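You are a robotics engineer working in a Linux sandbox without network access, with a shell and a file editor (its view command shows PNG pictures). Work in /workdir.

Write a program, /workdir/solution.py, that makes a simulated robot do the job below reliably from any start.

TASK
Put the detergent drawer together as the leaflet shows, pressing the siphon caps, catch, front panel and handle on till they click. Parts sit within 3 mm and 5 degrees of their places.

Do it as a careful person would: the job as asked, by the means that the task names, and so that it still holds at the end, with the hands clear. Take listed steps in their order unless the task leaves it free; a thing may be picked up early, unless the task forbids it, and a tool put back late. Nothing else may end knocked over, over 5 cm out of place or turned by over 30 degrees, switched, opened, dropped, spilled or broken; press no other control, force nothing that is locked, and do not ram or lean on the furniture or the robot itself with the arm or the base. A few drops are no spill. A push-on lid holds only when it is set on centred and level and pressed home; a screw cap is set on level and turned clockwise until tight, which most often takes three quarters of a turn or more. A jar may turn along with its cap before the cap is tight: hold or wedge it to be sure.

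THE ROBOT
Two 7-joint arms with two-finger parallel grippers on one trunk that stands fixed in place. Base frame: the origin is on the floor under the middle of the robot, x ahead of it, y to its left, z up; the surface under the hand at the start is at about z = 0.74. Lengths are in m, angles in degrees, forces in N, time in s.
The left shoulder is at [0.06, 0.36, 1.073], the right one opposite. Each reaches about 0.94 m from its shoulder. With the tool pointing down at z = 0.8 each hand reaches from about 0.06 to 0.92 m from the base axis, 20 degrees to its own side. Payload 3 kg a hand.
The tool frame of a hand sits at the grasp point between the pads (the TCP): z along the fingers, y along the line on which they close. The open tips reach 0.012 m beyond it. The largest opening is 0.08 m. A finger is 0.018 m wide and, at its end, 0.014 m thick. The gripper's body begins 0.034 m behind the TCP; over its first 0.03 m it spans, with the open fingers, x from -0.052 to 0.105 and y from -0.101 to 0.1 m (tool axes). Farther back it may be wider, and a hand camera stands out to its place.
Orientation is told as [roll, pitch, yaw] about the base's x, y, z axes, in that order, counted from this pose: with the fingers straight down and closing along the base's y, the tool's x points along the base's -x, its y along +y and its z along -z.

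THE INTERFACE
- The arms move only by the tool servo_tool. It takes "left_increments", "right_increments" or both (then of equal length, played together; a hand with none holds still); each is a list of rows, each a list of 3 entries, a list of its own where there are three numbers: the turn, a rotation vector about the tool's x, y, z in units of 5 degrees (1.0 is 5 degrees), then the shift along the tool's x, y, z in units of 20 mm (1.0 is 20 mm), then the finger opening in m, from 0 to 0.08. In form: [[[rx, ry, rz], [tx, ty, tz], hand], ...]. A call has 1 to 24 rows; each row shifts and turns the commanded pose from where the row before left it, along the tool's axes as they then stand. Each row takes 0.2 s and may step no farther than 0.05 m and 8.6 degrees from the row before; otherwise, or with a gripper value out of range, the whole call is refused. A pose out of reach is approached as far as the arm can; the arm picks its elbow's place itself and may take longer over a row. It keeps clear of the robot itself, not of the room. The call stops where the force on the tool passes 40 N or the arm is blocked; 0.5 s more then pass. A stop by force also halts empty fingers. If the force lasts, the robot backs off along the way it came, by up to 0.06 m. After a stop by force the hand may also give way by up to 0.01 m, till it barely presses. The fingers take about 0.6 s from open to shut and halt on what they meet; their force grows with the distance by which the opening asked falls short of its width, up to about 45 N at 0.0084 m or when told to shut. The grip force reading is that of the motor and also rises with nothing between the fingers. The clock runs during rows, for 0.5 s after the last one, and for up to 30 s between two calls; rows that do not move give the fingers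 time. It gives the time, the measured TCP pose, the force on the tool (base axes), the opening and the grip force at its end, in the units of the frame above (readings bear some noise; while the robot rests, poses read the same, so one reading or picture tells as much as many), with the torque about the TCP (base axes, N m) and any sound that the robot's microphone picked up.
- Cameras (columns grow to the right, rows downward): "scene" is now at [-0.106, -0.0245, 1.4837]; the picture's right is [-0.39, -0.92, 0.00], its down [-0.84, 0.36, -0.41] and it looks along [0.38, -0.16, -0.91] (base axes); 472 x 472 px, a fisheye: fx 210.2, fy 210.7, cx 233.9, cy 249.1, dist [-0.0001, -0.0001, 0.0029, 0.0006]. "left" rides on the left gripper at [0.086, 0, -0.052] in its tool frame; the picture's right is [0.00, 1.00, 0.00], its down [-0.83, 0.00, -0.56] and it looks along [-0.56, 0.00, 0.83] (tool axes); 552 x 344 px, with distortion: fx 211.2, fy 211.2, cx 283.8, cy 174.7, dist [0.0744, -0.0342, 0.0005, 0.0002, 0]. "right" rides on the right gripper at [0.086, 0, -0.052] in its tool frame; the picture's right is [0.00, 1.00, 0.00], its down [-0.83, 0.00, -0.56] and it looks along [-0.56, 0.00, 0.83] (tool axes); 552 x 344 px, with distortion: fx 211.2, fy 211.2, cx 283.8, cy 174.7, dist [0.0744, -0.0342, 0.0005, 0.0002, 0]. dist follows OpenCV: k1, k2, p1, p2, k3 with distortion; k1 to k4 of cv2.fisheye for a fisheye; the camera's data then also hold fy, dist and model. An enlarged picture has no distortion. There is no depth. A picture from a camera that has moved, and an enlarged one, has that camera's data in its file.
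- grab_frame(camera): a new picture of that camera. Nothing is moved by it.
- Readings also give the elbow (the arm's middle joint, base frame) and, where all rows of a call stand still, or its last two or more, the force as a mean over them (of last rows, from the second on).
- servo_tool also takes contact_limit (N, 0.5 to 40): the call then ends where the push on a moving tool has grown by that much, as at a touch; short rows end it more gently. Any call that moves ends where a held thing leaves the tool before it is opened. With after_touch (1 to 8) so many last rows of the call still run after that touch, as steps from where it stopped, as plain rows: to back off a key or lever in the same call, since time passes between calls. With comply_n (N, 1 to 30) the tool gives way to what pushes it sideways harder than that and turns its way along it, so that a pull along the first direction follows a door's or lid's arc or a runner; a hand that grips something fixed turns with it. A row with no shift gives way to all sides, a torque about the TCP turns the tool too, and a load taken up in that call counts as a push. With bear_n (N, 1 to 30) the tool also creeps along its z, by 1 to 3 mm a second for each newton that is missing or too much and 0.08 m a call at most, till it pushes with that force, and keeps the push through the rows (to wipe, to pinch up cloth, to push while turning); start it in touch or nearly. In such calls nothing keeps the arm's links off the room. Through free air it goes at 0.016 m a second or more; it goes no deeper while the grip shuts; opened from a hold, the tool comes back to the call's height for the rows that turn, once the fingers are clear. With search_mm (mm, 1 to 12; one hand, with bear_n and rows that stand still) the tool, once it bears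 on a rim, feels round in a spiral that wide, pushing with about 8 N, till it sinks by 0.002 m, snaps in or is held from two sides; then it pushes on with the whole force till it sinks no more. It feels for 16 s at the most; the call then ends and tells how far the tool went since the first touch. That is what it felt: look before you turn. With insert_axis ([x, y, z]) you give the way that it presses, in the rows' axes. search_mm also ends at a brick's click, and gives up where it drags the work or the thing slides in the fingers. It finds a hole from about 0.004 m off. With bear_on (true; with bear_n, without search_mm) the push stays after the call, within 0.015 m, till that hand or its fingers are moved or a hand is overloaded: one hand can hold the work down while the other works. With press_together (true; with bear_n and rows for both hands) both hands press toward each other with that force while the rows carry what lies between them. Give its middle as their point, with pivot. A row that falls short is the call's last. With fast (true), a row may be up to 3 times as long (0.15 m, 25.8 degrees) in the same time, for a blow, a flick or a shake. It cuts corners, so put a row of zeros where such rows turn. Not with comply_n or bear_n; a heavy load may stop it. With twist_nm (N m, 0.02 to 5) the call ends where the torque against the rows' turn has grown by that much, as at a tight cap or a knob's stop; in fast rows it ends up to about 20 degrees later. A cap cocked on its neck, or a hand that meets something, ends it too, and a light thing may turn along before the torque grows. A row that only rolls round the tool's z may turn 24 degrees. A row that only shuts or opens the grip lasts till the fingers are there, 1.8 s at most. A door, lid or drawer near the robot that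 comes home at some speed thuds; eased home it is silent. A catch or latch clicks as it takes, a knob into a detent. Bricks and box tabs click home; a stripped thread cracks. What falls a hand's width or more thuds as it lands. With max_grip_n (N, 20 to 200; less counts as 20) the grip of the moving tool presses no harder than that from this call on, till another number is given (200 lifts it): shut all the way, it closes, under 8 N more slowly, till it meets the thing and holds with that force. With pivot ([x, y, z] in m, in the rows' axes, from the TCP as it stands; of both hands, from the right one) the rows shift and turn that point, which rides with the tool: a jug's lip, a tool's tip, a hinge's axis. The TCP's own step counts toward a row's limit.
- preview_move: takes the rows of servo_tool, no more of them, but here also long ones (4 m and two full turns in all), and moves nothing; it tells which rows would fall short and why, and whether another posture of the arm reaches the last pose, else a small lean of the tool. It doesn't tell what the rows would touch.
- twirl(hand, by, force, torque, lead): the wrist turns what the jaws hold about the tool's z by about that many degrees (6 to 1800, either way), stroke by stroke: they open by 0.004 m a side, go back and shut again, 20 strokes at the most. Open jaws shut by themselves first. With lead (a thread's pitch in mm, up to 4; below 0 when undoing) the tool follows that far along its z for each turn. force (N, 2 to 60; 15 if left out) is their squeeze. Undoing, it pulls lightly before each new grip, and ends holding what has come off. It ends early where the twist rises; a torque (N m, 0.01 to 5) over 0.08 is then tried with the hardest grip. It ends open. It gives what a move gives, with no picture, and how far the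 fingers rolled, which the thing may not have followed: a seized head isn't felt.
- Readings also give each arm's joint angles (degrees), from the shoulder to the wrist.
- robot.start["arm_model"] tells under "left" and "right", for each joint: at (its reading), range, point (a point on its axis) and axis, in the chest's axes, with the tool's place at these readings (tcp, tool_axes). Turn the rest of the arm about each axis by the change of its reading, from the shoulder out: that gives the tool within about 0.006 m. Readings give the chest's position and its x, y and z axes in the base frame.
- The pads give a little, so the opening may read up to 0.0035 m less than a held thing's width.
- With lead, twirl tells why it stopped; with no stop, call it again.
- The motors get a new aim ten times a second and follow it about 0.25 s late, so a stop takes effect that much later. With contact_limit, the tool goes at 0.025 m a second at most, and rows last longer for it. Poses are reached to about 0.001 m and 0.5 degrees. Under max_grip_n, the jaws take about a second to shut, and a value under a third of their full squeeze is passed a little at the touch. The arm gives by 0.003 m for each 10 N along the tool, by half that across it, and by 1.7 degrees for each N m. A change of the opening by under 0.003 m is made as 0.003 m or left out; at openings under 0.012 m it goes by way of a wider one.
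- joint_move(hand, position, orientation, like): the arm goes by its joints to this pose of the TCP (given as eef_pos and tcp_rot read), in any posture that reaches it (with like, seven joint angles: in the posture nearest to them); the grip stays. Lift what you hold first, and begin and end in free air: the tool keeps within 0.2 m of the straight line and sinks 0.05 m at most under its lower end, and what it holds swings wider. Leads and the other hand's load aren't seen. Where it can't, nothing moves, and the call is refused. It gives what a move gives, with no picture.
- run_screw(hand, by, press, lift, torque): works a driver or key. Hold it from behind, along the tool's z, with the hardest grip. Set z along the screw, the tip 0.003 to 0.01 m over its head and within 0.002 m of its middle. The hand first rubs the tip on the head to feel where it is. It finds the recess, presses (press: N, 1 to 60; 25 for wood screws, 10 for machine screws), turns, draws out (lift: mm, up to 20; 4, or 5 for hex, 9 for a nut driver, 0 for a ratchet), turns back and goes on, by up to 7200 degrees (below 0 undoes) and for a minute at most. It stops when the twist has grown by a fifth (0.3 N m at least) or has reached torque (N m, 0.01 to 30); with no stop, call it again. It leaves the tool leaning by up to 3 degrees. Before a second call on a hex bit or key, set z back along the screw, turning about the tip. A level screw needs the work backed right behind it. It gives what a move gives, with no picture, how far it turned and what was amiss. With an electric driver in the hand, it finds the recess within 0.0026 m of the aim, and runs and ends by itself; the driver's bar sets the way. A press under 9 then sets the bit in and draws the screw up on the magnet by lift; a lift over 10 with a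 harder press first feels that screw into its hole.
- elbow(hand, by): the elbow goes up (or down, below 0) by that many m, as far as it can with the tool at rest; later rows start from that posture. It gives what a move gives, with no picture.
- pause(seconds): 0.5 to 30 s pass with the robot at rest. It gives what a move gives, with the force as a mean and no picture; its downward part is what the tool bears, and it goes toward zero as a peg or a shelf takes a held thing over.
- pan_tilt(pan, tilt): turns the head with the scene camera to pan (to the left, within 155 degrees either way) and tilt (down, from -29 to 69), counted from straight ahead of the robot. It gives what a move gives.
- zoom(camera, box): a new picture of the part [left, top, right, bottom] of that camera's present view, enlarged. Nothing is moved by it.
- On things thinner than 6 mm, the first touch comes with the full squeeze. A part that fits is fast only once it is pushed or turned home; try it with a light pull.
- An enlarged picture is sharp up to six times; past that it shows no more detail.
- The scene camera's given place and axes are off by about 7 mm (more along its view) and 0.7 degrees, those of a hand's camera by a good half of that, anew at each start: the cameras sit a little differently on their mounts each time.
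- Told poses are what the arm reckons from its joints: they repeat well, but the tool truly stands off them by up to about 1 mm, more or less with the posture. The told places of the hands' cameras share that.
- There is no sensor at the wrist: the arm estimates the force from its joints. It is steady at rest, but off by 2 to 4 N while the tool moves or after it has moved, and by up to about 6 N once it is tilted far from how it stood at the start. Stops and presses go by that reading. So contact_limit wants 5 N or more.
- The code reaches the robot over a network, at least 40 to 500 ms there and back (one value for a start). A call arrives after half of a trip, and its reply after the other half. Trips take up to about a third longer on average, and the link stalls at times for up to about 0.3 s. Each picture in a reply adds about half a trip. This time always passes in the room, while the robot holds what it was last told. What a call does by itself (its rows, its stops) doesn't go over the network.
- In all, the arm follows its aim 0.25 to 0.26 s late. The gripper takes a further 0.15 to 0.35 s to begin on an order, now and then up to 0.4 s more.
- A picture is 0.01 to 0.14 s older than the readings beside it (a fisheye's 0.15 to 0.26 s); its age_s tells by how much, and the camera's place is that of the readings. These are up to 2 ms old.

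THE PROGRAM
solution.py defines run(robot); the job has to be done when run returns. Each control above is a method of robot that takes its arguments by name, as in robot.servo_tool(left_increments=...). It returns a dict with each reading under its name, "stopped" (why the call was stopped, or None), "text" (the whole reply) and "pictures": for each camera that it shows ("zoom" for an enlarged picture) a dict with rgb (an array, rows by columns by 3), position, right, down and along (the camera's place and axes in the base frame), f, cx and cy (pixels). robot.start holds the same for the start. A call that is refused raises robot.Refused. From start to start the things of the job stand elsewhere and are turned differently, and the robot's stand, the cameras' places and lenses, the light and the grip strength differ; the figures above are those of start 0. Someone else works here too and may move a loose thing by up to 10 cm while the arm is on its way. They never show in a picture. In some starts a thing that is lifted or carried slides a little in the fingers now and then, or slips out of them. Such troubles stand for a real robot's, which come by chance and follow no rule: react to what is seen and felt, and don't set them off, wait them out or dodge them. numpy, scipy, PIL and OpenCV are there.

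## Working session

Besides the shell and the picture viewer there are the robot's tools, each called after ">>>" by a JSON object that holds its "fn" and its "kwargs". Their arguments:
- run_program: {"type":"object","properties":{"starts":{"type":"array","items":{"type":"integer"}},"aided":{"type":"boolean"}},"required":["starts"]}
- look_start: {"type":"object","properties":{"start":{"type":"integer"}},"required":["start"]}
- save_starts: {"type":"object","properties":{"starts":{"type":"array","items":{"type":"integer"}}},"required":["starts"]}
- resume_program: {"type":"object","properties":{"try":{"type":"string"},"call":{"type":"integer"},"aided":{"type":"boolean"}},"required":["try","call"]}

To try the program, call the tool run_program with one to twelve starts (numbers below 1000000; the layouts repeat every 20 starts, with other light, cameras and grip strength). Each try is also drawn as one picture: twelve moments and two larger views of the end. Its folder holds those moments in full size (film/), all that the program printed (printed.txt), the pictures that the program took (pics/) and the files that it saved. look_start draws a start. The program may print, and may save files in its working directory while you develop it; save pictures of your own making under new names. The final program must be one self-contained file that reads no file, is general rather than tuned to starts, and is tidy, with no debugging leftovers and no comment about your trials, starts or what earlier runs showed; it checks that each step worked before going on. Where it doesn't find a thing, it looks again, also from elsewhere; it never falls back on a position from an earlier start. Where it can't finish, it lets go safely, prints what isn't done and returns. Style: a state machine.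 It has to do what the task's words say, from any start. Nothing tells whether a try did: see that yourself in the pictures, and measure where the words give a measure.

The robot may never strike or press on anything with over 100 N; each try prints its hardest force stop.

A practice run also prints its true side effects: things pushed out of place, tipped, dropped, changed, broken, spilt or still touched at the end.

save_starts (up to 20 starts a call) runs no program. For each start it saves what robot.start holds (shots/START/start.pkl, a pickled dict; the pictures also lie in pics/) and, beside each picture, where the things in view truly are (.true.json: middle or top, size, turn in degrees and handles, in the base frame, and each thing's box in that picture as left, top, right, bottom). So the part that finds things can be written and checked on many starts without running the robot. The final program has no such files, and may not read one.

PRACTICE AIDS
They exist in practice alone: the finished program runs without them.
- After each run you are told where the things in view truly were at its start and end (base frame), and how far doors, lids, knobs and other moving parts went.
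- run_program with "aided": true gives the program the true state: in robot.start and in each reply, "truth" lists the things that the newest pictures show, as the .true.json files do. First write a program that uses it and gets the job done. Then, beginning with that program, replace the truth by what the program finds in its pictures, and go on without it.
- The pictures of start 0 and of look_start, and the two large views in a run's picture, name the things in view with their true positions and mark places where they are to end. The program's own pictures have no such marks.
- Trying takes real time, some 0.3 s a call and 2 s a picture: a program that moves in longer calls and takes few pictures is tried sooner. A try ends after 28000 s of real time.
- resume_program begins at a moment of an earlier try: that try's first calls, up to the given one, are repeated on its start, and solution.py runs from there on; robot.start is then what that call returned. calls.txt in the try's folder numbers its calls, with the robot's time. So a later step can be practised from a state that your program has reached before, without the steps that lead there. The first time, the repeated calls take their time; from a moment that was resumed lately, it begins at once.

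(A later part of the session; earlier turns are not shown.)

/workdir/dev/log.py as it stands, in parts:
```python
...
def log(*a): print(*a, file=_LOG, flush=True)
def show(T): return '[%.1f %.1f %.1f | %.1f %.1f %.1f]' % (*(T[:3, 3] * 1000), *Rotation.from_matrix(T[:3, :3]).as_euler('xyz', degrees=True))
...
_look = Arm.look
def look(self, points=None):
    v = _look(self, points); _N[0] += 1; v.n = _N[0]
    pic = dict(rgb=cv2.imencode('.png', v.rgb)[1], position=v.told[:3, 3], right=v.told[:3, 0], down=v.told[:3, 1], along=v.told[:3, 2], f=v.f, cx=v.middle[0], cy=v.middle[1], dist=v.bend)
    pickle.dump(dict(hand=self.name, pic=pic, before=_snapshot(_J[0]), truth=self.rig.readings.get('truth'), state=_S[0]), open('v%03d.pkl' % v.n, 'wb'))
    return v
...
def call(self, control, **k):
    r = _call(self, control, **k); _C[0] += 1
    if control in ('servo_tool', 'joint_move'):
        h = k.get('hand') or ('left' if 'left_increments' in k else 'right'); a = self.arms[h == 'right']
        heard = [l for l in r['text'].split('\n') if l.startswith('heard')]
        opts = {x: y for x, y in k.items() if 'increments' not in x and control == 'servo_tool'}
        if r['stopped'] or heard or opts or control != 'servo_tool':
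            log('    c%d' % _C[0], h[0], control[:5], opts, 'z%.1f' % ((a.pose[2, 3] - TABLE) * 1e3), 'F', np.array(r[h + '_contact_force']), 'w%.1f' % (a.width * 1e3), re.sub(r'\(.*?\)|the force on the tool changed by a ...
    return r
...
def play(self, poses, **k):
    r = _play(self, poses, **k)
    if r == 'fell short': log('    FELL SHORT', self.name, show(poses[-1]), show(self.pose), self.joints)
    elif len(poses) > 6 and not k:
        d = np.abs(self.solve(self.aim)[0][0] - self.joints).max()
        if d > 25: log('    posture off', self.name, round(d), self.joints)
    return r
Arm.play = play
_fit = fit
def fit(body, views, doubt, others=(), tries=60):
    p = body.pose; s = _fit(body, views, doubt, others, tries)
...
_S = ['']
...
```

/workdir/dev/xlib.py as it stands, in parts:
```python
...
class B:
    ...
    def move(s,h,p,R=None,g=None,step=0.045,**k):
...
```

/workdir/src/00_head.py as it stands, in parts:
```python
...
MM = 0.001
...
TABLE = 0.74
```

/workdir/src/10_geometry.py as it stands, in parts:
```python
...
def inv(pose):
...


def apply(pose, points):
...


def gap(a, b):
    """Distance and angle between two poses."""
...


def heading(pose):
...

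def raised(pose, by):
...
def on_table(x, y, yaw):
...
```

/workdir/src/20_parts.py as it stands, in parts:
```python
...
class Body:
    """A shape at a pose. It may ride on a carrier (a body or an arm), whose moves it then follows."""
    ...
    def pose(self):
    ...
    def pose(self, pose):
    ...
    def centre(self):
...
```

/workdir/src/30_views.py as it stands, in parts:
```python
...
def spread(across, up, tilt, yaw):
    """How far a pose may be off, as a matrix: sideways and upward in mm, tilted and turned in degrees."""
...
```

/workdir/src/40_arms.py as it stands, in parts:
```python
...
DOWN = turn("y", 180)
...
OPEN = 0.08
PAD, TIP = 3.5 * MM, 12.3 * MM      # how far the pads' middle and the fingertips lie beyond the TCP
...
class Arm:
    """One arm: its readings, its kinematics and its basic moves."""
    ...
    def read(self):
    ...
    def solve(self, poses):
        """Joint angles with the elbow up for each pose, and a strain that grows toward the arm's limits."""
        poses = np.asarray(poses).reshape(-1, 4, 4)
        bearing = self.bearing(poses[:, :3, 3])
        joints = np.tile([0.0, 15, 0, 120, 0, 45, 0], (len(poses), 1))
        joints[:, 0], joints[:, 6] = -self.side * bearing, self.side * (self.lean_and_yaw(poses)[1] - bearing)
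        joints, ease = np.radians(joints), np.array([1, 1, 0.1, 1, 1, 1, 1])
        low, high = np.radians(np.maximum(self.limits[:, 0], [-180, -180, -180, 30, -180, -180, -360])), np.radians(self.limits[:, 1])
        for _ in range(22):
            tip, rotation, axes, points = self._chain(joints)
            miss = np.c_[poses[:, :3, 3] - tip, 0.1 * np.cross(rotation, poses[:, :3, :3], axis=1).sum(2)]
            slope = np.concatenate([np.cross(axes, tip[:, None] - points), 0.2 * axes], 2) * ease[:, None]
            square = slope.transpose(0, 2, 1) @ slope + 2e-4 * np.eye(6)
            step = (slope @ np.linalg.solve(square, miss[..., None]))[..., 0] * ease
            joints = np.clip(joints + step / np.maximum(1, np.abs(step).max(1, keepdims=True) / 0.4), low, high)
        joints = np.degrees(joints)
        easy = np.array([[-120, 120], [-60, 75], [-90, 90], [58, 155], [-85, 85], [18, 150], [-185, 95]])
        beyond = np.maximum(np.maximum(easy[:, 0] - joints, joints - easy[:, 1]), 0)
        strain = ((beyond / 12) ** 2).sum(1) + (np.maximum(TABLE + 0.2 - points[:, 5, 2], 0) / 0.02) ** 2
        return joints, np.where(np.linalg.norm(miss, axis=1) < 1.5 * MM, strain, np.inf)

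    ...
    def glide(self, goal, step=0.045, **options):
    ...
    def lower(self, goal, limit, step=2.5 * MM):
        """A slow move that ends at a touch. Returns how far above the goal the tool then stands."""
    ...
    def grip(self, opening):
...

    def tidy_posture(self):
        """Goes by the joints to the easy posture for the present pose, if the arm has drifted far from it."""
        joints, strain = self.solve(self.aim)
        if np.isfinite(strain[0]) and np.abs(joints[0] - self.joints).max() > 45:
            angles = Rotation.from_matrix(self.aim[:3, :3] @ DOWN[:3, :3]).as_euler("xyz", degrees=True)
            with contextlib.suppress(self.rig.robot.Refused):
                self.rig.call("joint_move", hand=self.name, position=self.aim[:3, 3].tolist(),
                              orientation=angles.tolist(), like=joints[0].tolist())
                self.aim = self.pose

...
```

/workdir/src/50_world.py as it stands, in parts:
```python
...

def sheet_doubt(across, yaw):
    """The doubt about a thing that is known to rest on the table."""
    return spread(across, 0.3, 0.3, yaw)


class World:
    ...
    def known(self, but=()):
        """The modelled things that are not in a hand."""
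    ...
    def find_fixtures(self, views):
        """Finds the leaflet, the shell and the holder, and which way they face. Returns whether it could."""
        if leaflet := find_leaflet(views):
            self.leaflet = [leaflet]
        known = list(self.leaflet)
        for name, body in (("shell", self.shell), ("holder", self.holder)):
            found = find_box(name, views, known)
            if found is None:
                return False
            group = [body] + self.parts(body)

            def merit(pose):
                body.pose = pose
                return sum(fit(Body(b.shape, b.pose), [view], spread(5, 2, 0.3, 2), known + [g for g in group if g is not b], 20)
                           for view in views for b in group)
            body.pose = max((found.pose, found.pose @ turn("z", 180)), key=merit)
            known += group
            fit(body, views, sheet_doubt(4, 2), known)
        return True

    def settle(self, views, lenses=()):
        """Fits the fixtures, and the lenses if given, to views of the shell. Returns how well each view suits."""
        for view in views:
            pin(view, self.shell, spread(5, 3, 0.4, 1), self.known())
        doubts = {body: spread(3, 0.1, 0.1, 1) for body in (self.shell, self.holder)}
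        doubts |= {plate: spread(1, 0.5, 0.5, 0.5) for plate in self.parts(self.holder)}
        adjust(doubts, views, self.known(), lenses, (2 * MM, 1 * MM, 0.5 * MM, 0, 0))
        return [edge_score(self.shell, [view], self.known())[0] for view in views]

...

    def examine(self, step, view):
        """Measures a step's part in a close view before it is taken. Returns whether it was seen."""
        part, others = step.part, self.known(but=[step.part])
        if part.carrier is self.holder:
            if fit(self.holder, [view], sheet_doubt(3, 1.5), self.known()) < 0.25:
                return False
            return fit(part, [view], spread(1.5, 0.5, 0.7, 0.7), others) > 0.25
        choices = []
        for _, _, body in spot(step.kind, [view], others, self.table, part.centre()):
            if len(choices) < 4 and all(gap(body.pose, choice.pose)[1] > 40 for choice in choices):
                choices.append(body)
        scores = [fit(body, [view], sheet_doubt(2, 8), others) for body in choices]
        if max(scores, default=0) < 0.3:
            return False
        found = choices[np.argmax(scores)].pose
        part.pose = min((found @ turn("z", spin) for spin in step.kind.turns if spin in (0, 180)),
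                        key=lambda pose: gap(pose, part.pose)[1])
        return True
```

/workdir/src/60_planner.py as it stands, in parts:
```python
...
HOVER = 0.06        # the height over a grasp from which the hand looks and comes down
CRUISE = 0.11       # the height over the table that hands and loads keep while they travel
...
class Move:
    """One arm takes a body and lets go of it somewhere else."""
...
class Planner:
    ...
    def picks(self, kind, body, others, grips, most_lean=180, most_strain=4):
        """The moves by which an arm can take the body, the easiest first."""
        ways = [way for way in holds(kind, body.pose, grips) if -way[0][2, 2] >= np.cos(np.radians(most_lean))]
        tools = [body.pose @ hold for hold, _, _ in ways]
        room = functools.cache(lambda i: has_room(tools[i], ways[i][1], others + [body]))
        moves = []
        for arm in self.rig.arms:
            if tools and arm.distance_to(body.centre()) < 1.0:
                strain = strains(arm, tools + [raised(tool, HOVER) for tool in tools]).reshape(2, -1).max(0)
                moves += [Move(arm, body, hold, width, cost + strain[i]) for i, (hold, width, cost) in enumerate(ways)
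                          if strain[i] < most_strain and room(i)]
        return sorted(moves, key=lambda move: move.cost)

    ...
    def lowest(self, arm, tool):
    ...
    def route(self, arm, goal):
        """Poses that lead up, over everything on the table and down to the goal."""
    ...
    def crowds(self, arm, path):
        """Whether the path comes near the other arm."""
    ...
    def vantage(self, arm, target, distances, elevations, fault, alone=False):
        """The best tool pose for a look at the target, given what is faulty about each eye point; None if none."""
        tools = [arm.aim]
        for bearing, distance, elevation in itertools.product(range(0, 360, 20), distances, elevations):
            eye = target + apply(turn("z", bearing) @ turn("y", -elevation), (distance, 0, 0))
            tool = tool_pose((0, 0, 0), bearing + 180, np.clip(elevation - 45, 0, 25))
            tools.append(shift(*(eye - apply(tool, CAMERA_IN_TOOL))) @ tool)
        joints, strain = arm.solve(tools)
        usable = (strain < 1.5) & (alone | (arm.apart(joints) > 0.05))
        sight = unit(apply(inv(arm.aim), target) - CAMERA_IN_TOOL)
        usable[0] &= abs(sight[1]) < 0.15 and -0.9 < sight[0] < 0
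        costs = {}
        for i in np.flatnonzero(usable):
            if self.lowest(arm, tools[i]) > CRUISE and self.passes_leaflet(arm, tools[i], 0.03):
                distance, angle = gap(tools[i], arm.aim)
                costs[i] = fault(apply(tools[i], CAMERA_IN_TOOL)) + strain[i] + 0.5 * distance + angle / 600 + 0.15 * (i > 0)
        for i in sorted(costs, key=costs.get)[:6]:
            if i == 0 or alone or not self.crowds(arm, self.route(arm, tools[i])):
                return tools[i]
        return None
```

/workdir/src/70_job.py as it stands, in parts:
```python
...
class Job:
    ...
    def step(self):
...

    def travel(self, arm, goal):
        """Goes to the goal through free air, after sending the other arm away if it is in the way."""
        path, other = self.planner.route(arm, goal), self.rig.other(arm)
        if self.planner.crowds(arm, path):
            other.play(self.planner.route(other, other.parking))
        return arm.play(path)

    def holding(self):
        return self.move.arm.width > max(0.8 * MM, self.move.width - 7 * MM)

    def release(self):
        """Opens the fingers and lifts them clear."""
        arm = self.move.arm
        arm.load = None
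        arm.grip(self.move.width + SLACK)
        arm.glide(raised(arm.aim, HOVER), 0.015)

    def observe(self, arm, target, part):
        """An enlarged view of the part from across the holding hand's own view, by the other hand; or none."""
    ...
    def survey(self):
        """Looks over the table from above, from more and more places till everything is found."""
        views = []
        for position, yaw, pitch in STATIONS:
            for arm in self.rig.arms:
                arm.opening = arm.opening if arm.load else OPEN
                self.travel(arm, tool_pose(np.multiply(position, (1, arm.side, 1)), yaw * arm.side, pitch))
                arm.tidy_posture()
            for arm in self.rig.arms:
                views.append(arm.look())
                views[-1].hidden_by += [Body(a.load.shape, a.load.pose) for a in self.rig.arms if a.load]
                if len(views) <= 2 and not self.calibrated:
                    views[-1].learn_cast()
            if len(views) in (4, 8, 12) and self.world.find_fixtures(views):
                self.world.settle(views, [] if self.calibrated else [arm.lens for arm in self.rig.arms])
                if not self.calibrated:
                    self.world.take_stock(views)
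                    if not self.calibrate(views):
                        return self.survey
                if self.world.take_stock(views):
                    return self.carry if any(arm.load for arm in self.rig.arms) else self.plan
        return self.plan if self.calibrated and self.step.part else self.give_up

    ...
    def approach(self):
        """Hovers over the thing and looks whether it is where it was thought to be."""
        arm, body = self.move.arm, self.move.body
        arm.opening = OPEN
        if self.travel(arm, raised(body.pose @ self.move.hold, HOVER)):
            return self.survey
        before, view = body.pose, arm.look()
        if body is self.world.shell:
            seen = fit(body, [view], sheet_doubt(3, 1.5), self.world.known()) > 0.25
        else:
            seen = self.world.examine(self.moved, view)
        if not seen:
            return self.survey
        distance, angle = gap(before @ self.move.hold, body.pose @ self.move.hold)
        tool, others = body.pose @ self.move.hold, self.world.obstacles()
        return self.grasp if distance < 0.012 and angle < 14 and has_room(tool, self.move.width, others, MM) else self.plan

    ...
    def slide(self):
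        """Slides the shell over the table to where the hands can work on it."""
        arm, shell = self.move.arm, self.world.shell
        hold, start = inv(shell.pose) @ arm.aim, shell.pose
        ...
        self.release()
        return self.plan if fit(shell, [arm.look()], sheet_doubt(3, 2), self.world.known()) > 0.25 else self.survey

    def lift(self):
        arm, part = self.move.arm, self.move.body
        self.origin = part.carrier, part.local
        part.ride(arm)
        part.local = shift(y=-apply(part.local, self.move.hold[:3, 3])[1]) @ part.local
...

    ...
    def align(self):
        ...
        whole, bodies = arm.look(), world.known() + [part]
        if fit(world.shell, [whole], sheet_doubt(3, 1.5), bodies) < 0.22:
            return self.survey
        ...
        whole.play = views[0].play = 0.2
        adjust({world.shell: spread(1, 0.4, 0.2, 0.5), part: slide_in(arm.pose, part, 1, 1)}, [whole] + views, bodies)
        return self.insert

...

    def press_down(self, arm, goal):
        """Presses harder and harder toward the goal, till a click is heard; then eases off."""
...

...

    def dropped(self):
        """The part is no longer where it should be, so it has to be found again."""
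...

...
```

View /tmp/a.png

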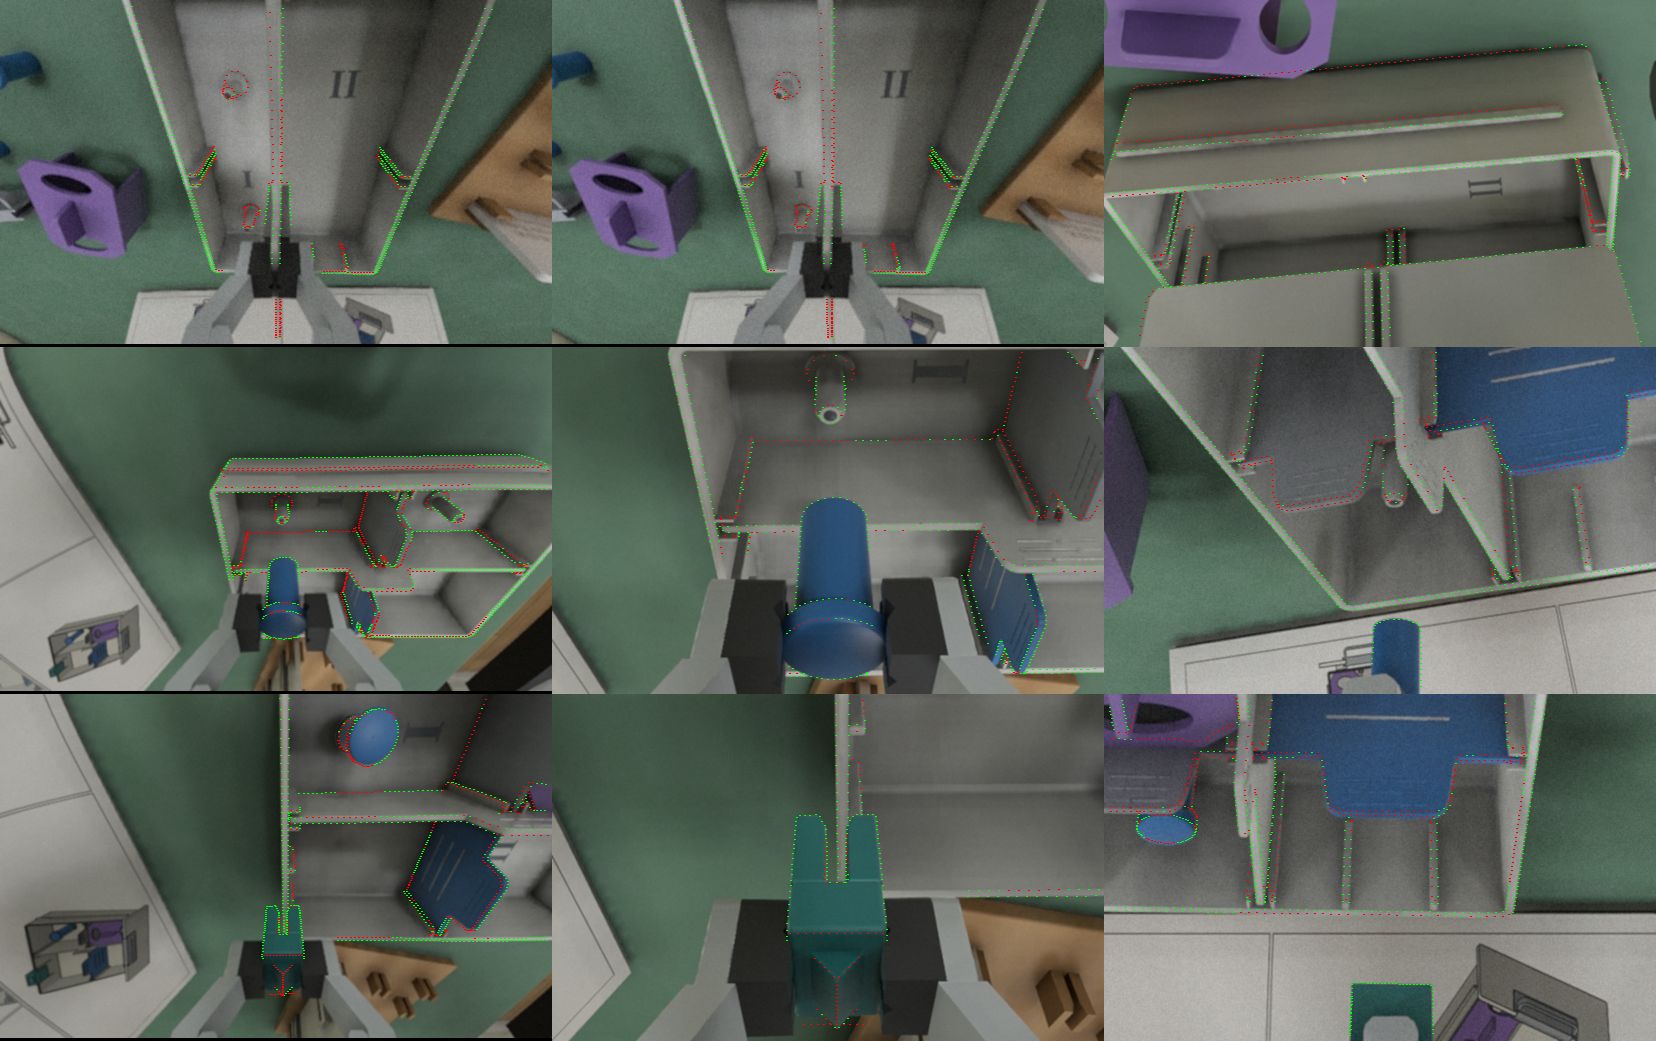

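```bash
cd /workdir && python3 - <<'E'
def sub(p,*pairs):
    s=open(p).read()
    for a,b in zip(pairs[::2],pairs[1::2]):
        assert a in s,(p,a)
        s=s.replace(a,b)
    open(p,'w').write(s)
open('/workdir/dev/ed.py','w').write('''def sub(p,*pairs):
    p='/workdir/'+p; s=open(p).read()
    for a,b in zip(pairs[::2],pairs[1::2]):
        assert a in s,(p,a)
        s=s.replace(a,b)
    open(p,'w').write(s)
def between(p,a,b,new):
    p='/workdir/'+p; s=open(p).read(); i=s.index(a); j=s.index(b,i+1) if b else len(s)
    open(p,'w').write(s[:i]+new+s[j:])
''')
exec(open('/workdir/dev/ed.py').read())
sub('src/40_arms.py',"[-60, 75], [-90, 90], [58, 155]","[-35, 75], [-90, 90], [58, 148]",
"        strain = ((beyond / 12) ** 2).sum(1) + (np.maximum(TABLE + 0.2 - points[:, 5, 2], 0) / 0.02) ** 2\n",
"""        cramped = np.maximum(np.array([0.32, TABLE + 0.2]) - points[:, 5, ::2], 0)
        strain = ((beyond / 12) ** 2).sum(1) + ((cramped / (0.05, 0.02)) ** 2).sum(1)
""")
between('src/40_arms.py',"    def tidy_posture","    def look(",'''    def drift(self):
        """How far the joints are from the easy posture for the present pose."""
        return np.abs(self.solve(self.aim)[0][0] - self.joints).max()

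    def unfold(self, goal):
        """Goes by the joints to the easy posture at a pose high above the table."""
        angles = Rotation.from_matrix(goal[:3, :3] @ DOWN[:3, :3]).as_euler("xyz", degrees=True)
        with contextlib.suppress(self.rig.robot.Refused):
            self.rig.call("joint_move", hand=self.name, position=goal[:3, 3].tolist(),
                          orientation=angles.tolist(), like=self.solve(goal)[0][0].tolist())
            self.aim = self.pose

''')
sub('src/50_world.py','''def sheet_doubt(across, yaw):
    """The doubt about a thing that is known to rest on the table."""
    return spread(across, 0.3, 0.3, yaw)
''','''def on_mat(across, yaw):
    """The doubt about a thing that is known to rest on the table."""
    return spread(across, 0.01, 0.01, yaw)
''',"sheet_doubt(4, 2)","on_mat(4, 2)","spread(3, 0.1, 0.1, 1) for body","on_mat(3, 1) for body",
"fit(self.holder, [view], sheet_doubt(3, 1.5), self.known()) < 0.25:","not self.sight(self.holder, view):",
"sheet_doubt(2, 8)","spread(3, 0.2, 0.1, 8)",
'''    def examine(''','''    def sight(self, fixture, view, held=()):
        """Measures the shell or the holder anew. Returns whether it is still about where it was."""
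        fixture.pose = level = on_table(*fixture.pose[:2, 3], heading(fixture.pose))
        seen = fit(fixture, [view], spread(3, 0.3, 0.05, 1.5), self.known() + list(held)) > 0.25
        if not seen:
            fixture.pose = level
        return seen

    def examine(''')
sub('src/60_planner.py',"np.clip(elevation - 45, 0, 25)","np.clip(elevation - 45, -12, 25)",
"                moves += [Move(arm, body, hold, width, cost + strain[i]) for","                across = (min(0.0, arm.side * body.centre()[1]) / 0.2) ** 2\n                moves += [Move(arm, body, hold, width, cost + across + strain[i]) for")
between('src/70_job.py',"    def travel(","    def holding(",'''    def travel(self, arm, goal):
        """Goes to the goal through free air, after sending the other arm away if it is in the way.
        Returns why it was stopped, or None."""
        other = self.rig.other(arm)
        if arm.drift() > 40:
            arm.glide(raised(arm.aim, max(0.0, CRUISE + 0.06 - self.planner.lowest(arm, arm.aim))))
            arm.unfold(arm.aim)
        if goal is not arm.parking and self.planner.crowds(arm, self.planner.route(arm, goal)):
            self.travel(other, other.parking)
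        stopped = arm.play(self.planner.route(arm, goal))
        if stopped == "fell short" and self.planner.lowest(arm, arm.pose) > CRUISE - 0.01:
            arm.unfold(arm.parking)
            stopped = arm.play(self.planner.route(arm, goal))
        if not stopped and arm.drift() > 20:
            self.rig.call("elbow", hand=arm.name, by=0.3)
        return stopped

''')
sub('src/70_job.py',"                arm.tidy_posture()\n","",
'''        if body is self.world.shell:
            seen = fit(body, [view], sheet_doubt(3, 1.5), self.world.known()) > 0.25
        else:
            seen = self.world.examine(self.moved, view)
        if not seen:''','''        if not (self.world.sight(body, view) if body is self.world.shell else self.world.examine(self.moved, view)):''',
"fit(shell, [arm.look()], sheet_doubt(3, 2), self.world.known()) > 0.25 else","self.world.sight(shell, arm.look()) else",
"if fit(world.shell, [whole], sheet_doubt(3, 1.5), bodies) < 0.22:","if not world.sight(world.shell, whole, [part]):",
"spread(1, 0.4, 0.2, 0.5), part","spread(1, 0.4, 0.05, 0.5), part",
"        self.origin = part.carrier, part.local\n","")
between('src/70_job.py',"    def press_down(","    def dropped(",'''    def press_down(self, arm):
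        """Presses harder and harder till a click is heard."""
        for limit in (20, 31):
            if self.rig.clicks == self.clicks:
                arm.lower(raised(arm.aim, -0.016), limit, 1.5 * MM)

    def press(self):
        self.press_down(self.move.arm)
        return self.let_go

    def let_go(self):
        part = self.move.body
        part.carrier, part.local = self.world.shell, self.move.rest
        self.release()
        return self.push if self.step.kind.bite and self.rig.clicks == self.clicks else self.check

    def check(self):
        """Looks whether the part sits in its place."""
        arm, part, world = self.move.arm, self.move.body, self.world
        arm.grip(OPEN)
        view = arm.look()
        if not world.sight(world.shell, view):
            return self.survey
        seen = Body(part.shape, part.pose)
        score = fit(seen, [view], spread(0.7, 0.7, 0.7, 1), world.known(but=[part]))
        distance, angle = gap(seen.pose, part.pose)
        self.step.done = score > 0.25 and distance < 3 * MM and angle < 4
        return self.plan if self.step.done else self.push

    def push(self):
        """Presses the part home with the shut fingertips, and feels whether it stands as high as it should."""
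        arm, part, kind = self.move.arm, self.move.body, self.step.kind
        goal = self.world.shell.pose @ self.move.rest @ self.move.hold
        goal[:3, 3] = apply(part.pose, np.array(kind.crown) * MM) - goal[:3, 2] * TIP
        arm.opening = 0.0
        self.travel(arm, raised(goal, 0.05))
        arm.home_in(raised(goal, 0.05))
        arm.lower(raised(goal, -6 * MM), 8)
        if kind.bite and arm.pose[2, 3] > goal[2, 3] - 3 * MM:
            self.press_down(arm)
        felt = abs(arm.pose[2, 3] - goal[2, 3]) < 3 * MM
        arm.glide(raised(arm.aim, HOVER), 0.015)
        self.step.done = felt
        return self.plan if felt else self.dropped

''')
sub('dev/log.py',"if control in ('servo_tool', 'joint_move'):","if control in ('servo_tool', 'joint_move', 'elbow'):",
"if r['stopped'] or heard or opts or control != 'servo_tool':","if r['stopped'] or heard or opts or control == 'joint_move':",
"if d > 25: log","if d > 35: log",
"_fit = fit\n","""_home = Arm.home_in
def home_in(self, goal):
    c = _C[0]; r = _home(self, goal)
    if _S[0] == 'insert' or _C[0] - c > 2: log('    home', _C[0] - c, show(inv(goal) @ self.pose))
    return r
Arm.home_in = home_in
_fit = fit
""")
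E
python3 dev/t_plan.py 0 1 8 14 2>&1 | cut -c1-250; python3 dev/build.py dev/log.py
```

```text
0 lon:L0>0 fla:L0>0 sho:L0>0 [L47>38 0.46,-0.03] cap:R0>0 cap:R0>0 ins:R0>0 cat:R8>8(1.7) pan:L0>0 han:R0>0 1s
1 lon:L0>0 fla:L0>0 sho:L0>0 cap:R0>0 cap:R0>0 ins:R0>0 cat:R0>0 pan:L0>0 han:R0>0 1s
8 lon:R0>0 fla:R0>0(1.7) sho:R0>0 [R2>2 0.53,-0.54] [R33>52 0.55,-0.57] cap:R0>0 cap:R0>0 ins:R0>0 [R30>55 0.55,-0.06] cat:R0>0 pan:R8>8(1.5) han:R0>0 2s
14 SLIDE(r -10,12,-0 0s) lon:L0>0 fla:L0>0 sho:L0>0 SLIDE(l 2,2,15 3s) [L2>2 0.62,0.08] [R47>38 0.61,-0.03] cap:L8>8 SLIDE(l -6,-4,-45 1s) cap:R0>0 ins:R0>0 [R0>0 0.61,-0.15] cat:L0>0 pan:L0>0 han:R0>0 6s
1801 lines
```

>>> {"fn": "run_program", "kwargs": {"starts": [41,42,43,46], "aided": true}}

```text
start 41: the program ran to its end; ended at 167 s after 85 calls; force stops 0; side effects: none; picture: runs/014_start41/film.png
truly, at the start (base frame, m): drawer shell middle [0.546, -0.047, 0.765], turned -92.0 degrees; long divider middle [0.578, 0.221, 0.781], turned -15.0 degrees; short divider middle [0.51, 0.18, 0.781], turned -105.0 degrees; liquid flap middle [0.541, 0.291, 0.781], turned -105.0 degrees; softener insert middle [0.587, -0.227, 0.77], turned -108.0 degrees; siphon cap middle [0.542, -0.309, 0.756], turned -77.0 degrees; siphon cap middle [0.477, -0.235, 0.756], turned -81.0 degrees; stop catch middle [0.499, -0.39, 0.755], turned -56.0 degrees; front panel middle [0.635, 0.205, 0.788], turned -105.0 degrees; pull handle middle [0.593, -0.348, 0.754], turned -85.0 degrees; slotted holder middle [0.578, 0.221, 0.757], turned -105.0 degrees; leaflet middle [0.869, -0.066, 0.873], turned -89.0 degrees
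truly, at the end (base frame, m): drawer shell middle [0.547, -0.048, 0.765], turned -92.0 degrees; long divider middle [0.55, -0.061, 0.775], turned 88.0 degrees; short divider middle [0.549, -0.094, 0.775], turned -91.0 degrees; liquid flap middle [0.539, 0.291, 0.781], turned -106.0 degrees; softener insert middle [0.587, -0.227, 0.77], turned -108.0 degrees; siphon cap middle [0.542, -0.309, 0.756], turned -77.0 degrees; siphon cap middle [0.477, -0.235, 0.756], turned -81.0 degrees; stop catch middle [0.499, -0.39, 0.755], turned -56.0 degrees; front panel middle [0.633, 0.205, 0.788], turned -106.0 degrees; pull handle middle [0.593, -0.348, 0.754], turned -85.0 degrees; slotted holder middle [0.577, 0.221, 0.757], turned -106.0 degrees; leaflet middle [0.869, -0.066, 0.873], turned -89.0 degrees
      ~~~~~~~^^
  File "solution.py", line 1426, in run
    state = state()
  File "solution.py", line 1782, in g
    r = f(self); m = self.move
  File "solution.py", line 1514, in survey
    if self.world.take_stock(views):
       ~~~~~~~~~~~~~~~~~~~~~^^^^^^^
  File "solution.py", line 1121, in take_stock
    if found := spot(step.kind, views, self.known(), self.table):
                ~~~~^^^^^^^^^^^^^^^^^^^^^^^^^^^^^^^^^^^^^^^^^^^^
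  File "solution.py", line 794, in spot
    if found[0][1] > 0.2 and (not best or found[0][1] > best[0][1]):
       ~~~~~^^^
IndexError: list index out of range

start 42: the program ran to its end; ended at 155 s after 79 calls; force stops 0; side effects: none; picture: runs/014_start42/film.png
truly, at the start (base frame, m): drawer shell middle [0.622, 0.012, 0.765], turned 82.0 degrees; long divider middle [0.666, 0.309, 0.781], turned -16.0 degrees; short divider middle [0.597, 0.269, 0.781], turned -106.0 degrees; liquid flap middle [0.629, 0.38, 0.781], turned -106.0 degrees; softener insert middle [0.47, 0.193, 0.77], turned 139.0 degrees; siphon cap middle [0.61, -0.146, 0.749], turned -52.0 degrees; siphon cap middle [0.422, -0.192, 0.756], turned -94.0 degrees; stop catch middle [0.565, -0.268, 0.748], turned -4.0 degrees; front panel middle [0.722, 0.292, 0.788], turned -106.0 degrees; pull handle middle [0.672, -0.28, 0.754], turned -62.0 degrees; slotted holder middle [0.666, 0.309, 0.757], turned -106.0 degrees
truly, at the end (base frame, m): drawer shell middle [0.621, 0.012, 0.765], turned 82.0 degrees; long divider middle [0.62, 0.023, 0.775], turned -98.0 degrees; short divider middle [0.624, 0.056, 0.775], turned 82.0 degrees; liquid flap middle [0.629, 0.38, 0.781], turned -106.0 degrees; softener insert middle [0.47, 0.193, 0.77], turned 139.0 degrees; siphon cap middle [0.61, -0.146, 0.749], turned -52.0 degrees; siphon cap middle [0.422, -0.192, 0.756], turned -94.0 degrees; stop catch middle [0.565, -0.268, 0.748], turned -4.0 degrees; front panel middle [0.721, 0.293, 0.788], turned -106.0 degrees; pull handle middle [0.672, -0.28, 0.754], turned -62.0 degrees; slotted holder middle [0.665, 0.309, 0.757], turned -106.0 degrees; leaflet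 middle [0.931, -0.028, 0.873], turned -92.0 degrees
      ~~~~~~~^^
  File "solution.py", line 1426, in run
    state = state()
  File "solution.py", line 1782, in g
    r = f(self); m = self.move
  File "solution.py", line 1514, in survey
    if self.world.take_stock(views):
       ~~~~~~~~~~~~~~~~~~~~~^^^^^^^
  File "solution.py", line 1121, in take_stock
    if found := spot(step.kind, views, self.known(), self.table):
                ~~~~^^^^^^^^^^^^^^^^^^^^^^^^^^^^^^^^^^^^^^^^^^^^
  File "solution.py", line 794, in spot
    if found[0][1] > 0.2 and (not best or found[0][1] > best[0][1]):
       ~~~~~^^^
IndexError: list index out of range

start 43: the program ran to its end; ended at 163 s after 80 calls; force stops 0; side effects: none; picture: runs/014_start43/film.png
truly, at the start (base frame, m): drawer shell middle [0.645, -0.08, 0.765], turned -90.0 degrees; long divider middle [0.612, 0.187, 0.781], turned 24.0 degrees; short divider middle [0.584, 0.112, 0.781], turned -66.0 degrees; liquid flap middle [0.538, 0.218, 0.781], turned -66.0 degrees; softener insert middle [0.721, -0.288, 0.77], turned -2.0 degrees; siphon cap middle [0.575, -0.205, 0.749], turned 160.0 degrees; siphon cap middle [0.557, -0.276, 0.749], turned 36.0 degrees; stop catch middle [0.596, -0.371, 0.755], turned -112.0 degrees; front panel middle [0.665, 0.21, 0.788], turned -66.0 degrees; pull handle middle [0.626, -0.286, 0.754], turned 68.0 degrees; slotted holder middle [0.612, 0.187, 0.757], turned -66.0 degrees; leaflet middle [0.898, -0.04, 0.873], turned -88.0 degrees
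truly, at the end (base frame, m): drawer shell middle [0.645, -0.081, 0.765], turned -90.0 degrees; long divider middle [0.648, -0.094, 0.775], turned 90.0 degrees; short divider middle [0.649, -0.126, 0.775], turned -89.0 degrees; liquid flap middle [0.538, 0.218, 0.781], turned -67.0 degrees; softener insert middle [0.721, -0.288, 0.77], turned -2.0 degrees; siphon cap middle [0.575, -0.205, 0.749], turned 160.0 degrees; siphon cap middle [0.557, -0.276, 0.749], turned 36.0 degrees; stop catch middle [0.596, -0.371, 0.755], turned -112.0 degrees; front panel middle [0.665, 0.21, 0.788], turned -67.0 degrees; pull handle middle [0.626, -0.286, 0.754], turned 68.0 degrees; slotted holder middle [0.612, 0.187, 0.757], turned -67.0 degrees; leaflet middle [0.898, -0.04, 0.873], turned -88.0 degrees
      ~~~~~~~^^
  File "solution.py", line 1426, in run
    state = state()
  File "solution.py", line 1782, in g
    r = f(self); m = self.move
  File "solution.py", line 1514, in survey
    if self.world.take_stock(views):
       ~~~~~~~~~~~~~~~~~~~~~^^^^^^^
  File "solution.py", line 1121, in take_stock
    if found := spot(step.kind, views, self.known(), self.table):
                ~~~~^^^^^^^^^^^^^^^^^^^^^^^^^^^^^^^^^^^^^^^^^^^^
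  File "solution.py", line 794, in spot
    if found[0][1] > 0.2 and (not best or found[0][1] > best[0][1]):
       ~~~~~^^^
IndexError: list index out of range

start 46: the program ran to its end; ended at 184 s after 87 calls; force stops 0; side effects: none; picture: runs/014_start46/film.png
truly, at the start (base frame, m): drawer shell middle [0.607, -0.134, 0.765], turned -94.0 degrees; long divider middle [0.658, 0.186, 0.781], turned 5.0 degrees; short divider middle [0.608, 0.124, 0.781], turned -85.0 degrees; liquid flap middle [0.598, 0.238, 0.781], turned -85.0 degrees; softener insert middle [0.614, -0.321, 0.77], turned -158.0 degrees; siphon cap middle [0.53, -0.277, 0.749], turned 69.0 degrees; siphon cap middle [0.523, -0.432, 0.756], turned -55.0 degrees; stop catch middle [0.583, -0.45, 0.748], turned 157.0 degrees; front panel middle [0.716, 0.191, 0.788], turned -85.0 degrees; pull handle middle [0.69, -0.488, 0.754], turned -115.0 degrees; slotted holder middle [0.658, 0.186, 0.757], turned -85.0 degrees
truly, at the end (base frame, m): drawer shell middle [0.605, -0.134, 0.765], turned -94.0 degrees; long divider middle [0.607, -0.147, 0.775], turned 86.0 degrees; short divider middle [0.605, -0.179, 0.775], turned -94.0 degrees; liquid flap middle [0.598, 0.238, 0.781], turned -85.0 degrees; softener insert middle [0.614, -0.321, 0.77], turned -158.0 degrees; siphon cap middle [0.53, -0.277, 0.749], turned 69.0 degrees; siphon cap middle [0.523, -0.432, 0.756], turned -55.0 degrees; stop catch middle [0.583, -0.45, 0.748], turned 157.0 degrees; front panel middle [0.716, 0.191, 0.788], turned -85.0 degrees; pull handle middle [0.69, -0.488, 0.754], turned -115.0 degrees; slotted holder middle [0.658, 0.186, 0.757], turned -85.0 degrees;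 leaflet middle [0.933, -0.077, 0.873], turned -105.0 degrees
      ~~~~~~~^^
  File "solution.py", line 1426, in run
    state = state()
  File "solution.py", line 1782, in g
    r = f(self); m = self.move
  File "solution.py", line 1514, in survey
    if self.world.take_stock(views):
       ~~~~~~~~~~~~~~~~~~~~~^^^^^^^
  File "solution.py", line 1121, in take_stock
    if found := spot(step.kind, views, self.known(), self.table):
                ~~~~^^^^^^^^^^^^^^^^^^^^^^^^^^^^^^^^^^^^^^^^^^^^
  File "solution.py", line 794, in spot
    if found[0][1] > 0.2 and (not best or found[0][1] > best[0][1]):
       ~~~~~^^^
IndexError: list index out of range
```

```bash
cd /workdir; wc -l src/*; sed -n '1,45p' runs/014_start41/log.txt | cut -c1-170; tail -qn1 runs/014*/log.txt
```

```text
   23 src/00_head.py
  149 src/10_geometry.py
  126 src/20_parts.py
   55 src/25_kinds.py
  284 src/30_views.py
  159 src/35_finding.py
  241 src/40_arms.py
  114 src/50_world.py
  246 src/60_planner.py
  322 src/70_job.py
 1719 total
SURVEY long divider c0 t0 v0
    settle [0.38 0.37 0.39 0.36] wobble [0.35 0.25 0.35 0.25]
    posture off left 42 [   1.7   38.4   41.4  105.6  -42.    35.  -153.8]
    settle [0.38 0.35 0.39 0.36 0.46 0.53 0.46 0.48] wobble [0.12 0.49 0.34 0.31 0.67 0.51 0.37 0.77]
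    lens [array([ 0.38, -0.83, -2.44,  0.32,  0.13, -0.31]), array([-3.1 , -0.88,  1.02, -0.08, -0.26, -0.12])] shell [549.3 -47.5 740.0 | 0.0 0.0 -91.5] [[542, -310], [4
    cpu 9
PLAN long divider c20 t46 v8
    move left long divider seat pick [576.3 220.0 810.5 | -179.7 0.2 74.9] cost 0.1
APPROACH long divider c20 t46 v8
    fit holder [9] 0.78 [-1.1 0.8 -0.0 | -0.0 0.0 -0.0]
    fit long divider [9] 0.79 [0.6 -0.3 0.1 | 0.1 0.2 -0.1]
GRASP long divider c23 t54 v9
    c25 l servo {'contact_limit': 8} z71.0 F [ 1.3 -0.3 -0.3] w15.1 
LIFT long divider c26 t60 v9
CARRY long divider c27 t62 v9
ALIGN long divider c30 t71 v9
    fit shell [10] 0.56 [-0.6 -1.3 -0.0 | -0.0 -0.0 -0.1]
    fit shell [12] 0.47 [0.7 1.5 0.7 | 0.2 -0.1 0.1]
    fit long divider [11, 12] 0.52 [-3.1 0.3 0.5 | 0.7 0.0 0.3]
    fit long divider [11, 12] 0.52 [-3.2 0.3 0.5 | 0.7 0.0 0.3]
    in hand [2.9 -0.8 -0.3 | -0.8 -0.3 -0.3] shell [548.4 -47.1 740.3 | -0.0 0.0 -91.7]
INSERT long divider c34 t76 v12
    home 1 [-0.7 -0.2 -0.3 | -0.1 0.1 -0.3]
    c36 l servo {'contact_limit': 8} z64.7 F [ 0.3 -0.3  2.5] w2.2 
    part at [1.1 -1.2 0.7 | 0.1 -0.1 0.3]
LET_GO long divider c36 t82 v12
CHECK long divider c38 t86 v12
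    fit shell [13] 0.51 [0.8 0.6 0.6 | -0.0 0.0 0.2]
    fit long divider [13] 0.69 [0.2 -0.5 0.3 | -0.2 0.0 0.0]
PUSH flap c40 t87 v13
    home 3 [-0.4 -0.2 0.1 | 0.1 -0.3 0.1]
    c45 l servo {'contact_limit': 8} z78.0 F [ 0.4 -1.   0.6] w0.0 stopped in row 23 : 
PLAN short divider c46 t98 v13
    move left short divider seat pick [509.1 180.1 809.9 | -179.4 -0.0 74.4] cost 0.4
APPROACH short divider c46 t98 v13
    fit holder [14] 0.84 [-0.2 -0.8 -0.0 | -0.0 0.0 0.1]
    fit short divider [14] 0.73 [0.5 0.0 0.1 | 0.1 -0.0 -0.1]
GRASP short divider c49 t104 v14
    c52 l servo {'contact_limit': 8} z69.8 F [1.1 0.  0. ] w14.8 
LIFT short divider c53 t111 v14
CARRY short divider c54 t113 v14
ALIGN short divider c56 t117 v14
    fit shell [15] 0.53 [-0.6 0.6 0.4 | -0.0 0.0 0.0]
    fit shell [17] 0.50 [1.3 1.3 0.0 | 0.2 0.2 -0.0]
    fit short divider [16, 17] 0.48 [-1.0 -1.0 0.9 | 0.0 0.3 0.3]
END t167 calls 85 views 22 cpu 17 real 173
END t155 calls 79 views 22 cpu 16 real 165
END t162 calls 80 views 22 cpu 17 real 172
END t183 calls 87 views 22 cpu 16 real 186
```

```bash
cd /workdir && ls src dev runs && wc -l src/*
```

```text
dev:
build.py
cal0.py
cal1.pkl
cal1.py
cal2.pkl
core.py
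ed.py
exp1.py
exp1_data.py
exp2.py
exp3.py
exp4.py
exp5.py
fake.py
log.py
meas.py
mont.py
replay.py
survey_cal.pkl
t_cal.py
t_find.py
t_plan.py
t_world.py
worlds
xlib.py

runs:
002_start1
003_start1
004_start1
005_start1
006_start1
007_start1
008_start1
009_start20
009_start21
009_start22
009_start23
009_start24
009_start25
009_start26
009_start27
009_start28
009_start29
010_start30
010_start31
010_start32
010_start33
010_start34
010_start35
010_start36
010_start37
010_start38
010_start39
011_start1
012_start1
013_start1
014_start41
014_start42
014_start43
014_start46

src:
00_head.py
10_geometry.py
20_parts.py
25_kinds.py
30_views.py
35_finding.py
40_arms.py
50_world.py
60_planner.py
70_job.py
   23 src/00_head.py
  149 src/10_geometry.py
  126 src/20_parts.py
   55 src/25_kinds.py
  284 src/30_views.py
  159 src/35_finding.py
  241 src/40_arms.py
  114 src/50_world.py
  246 src/60_planner.py
  322 src/70_job.py
 1719 total
```

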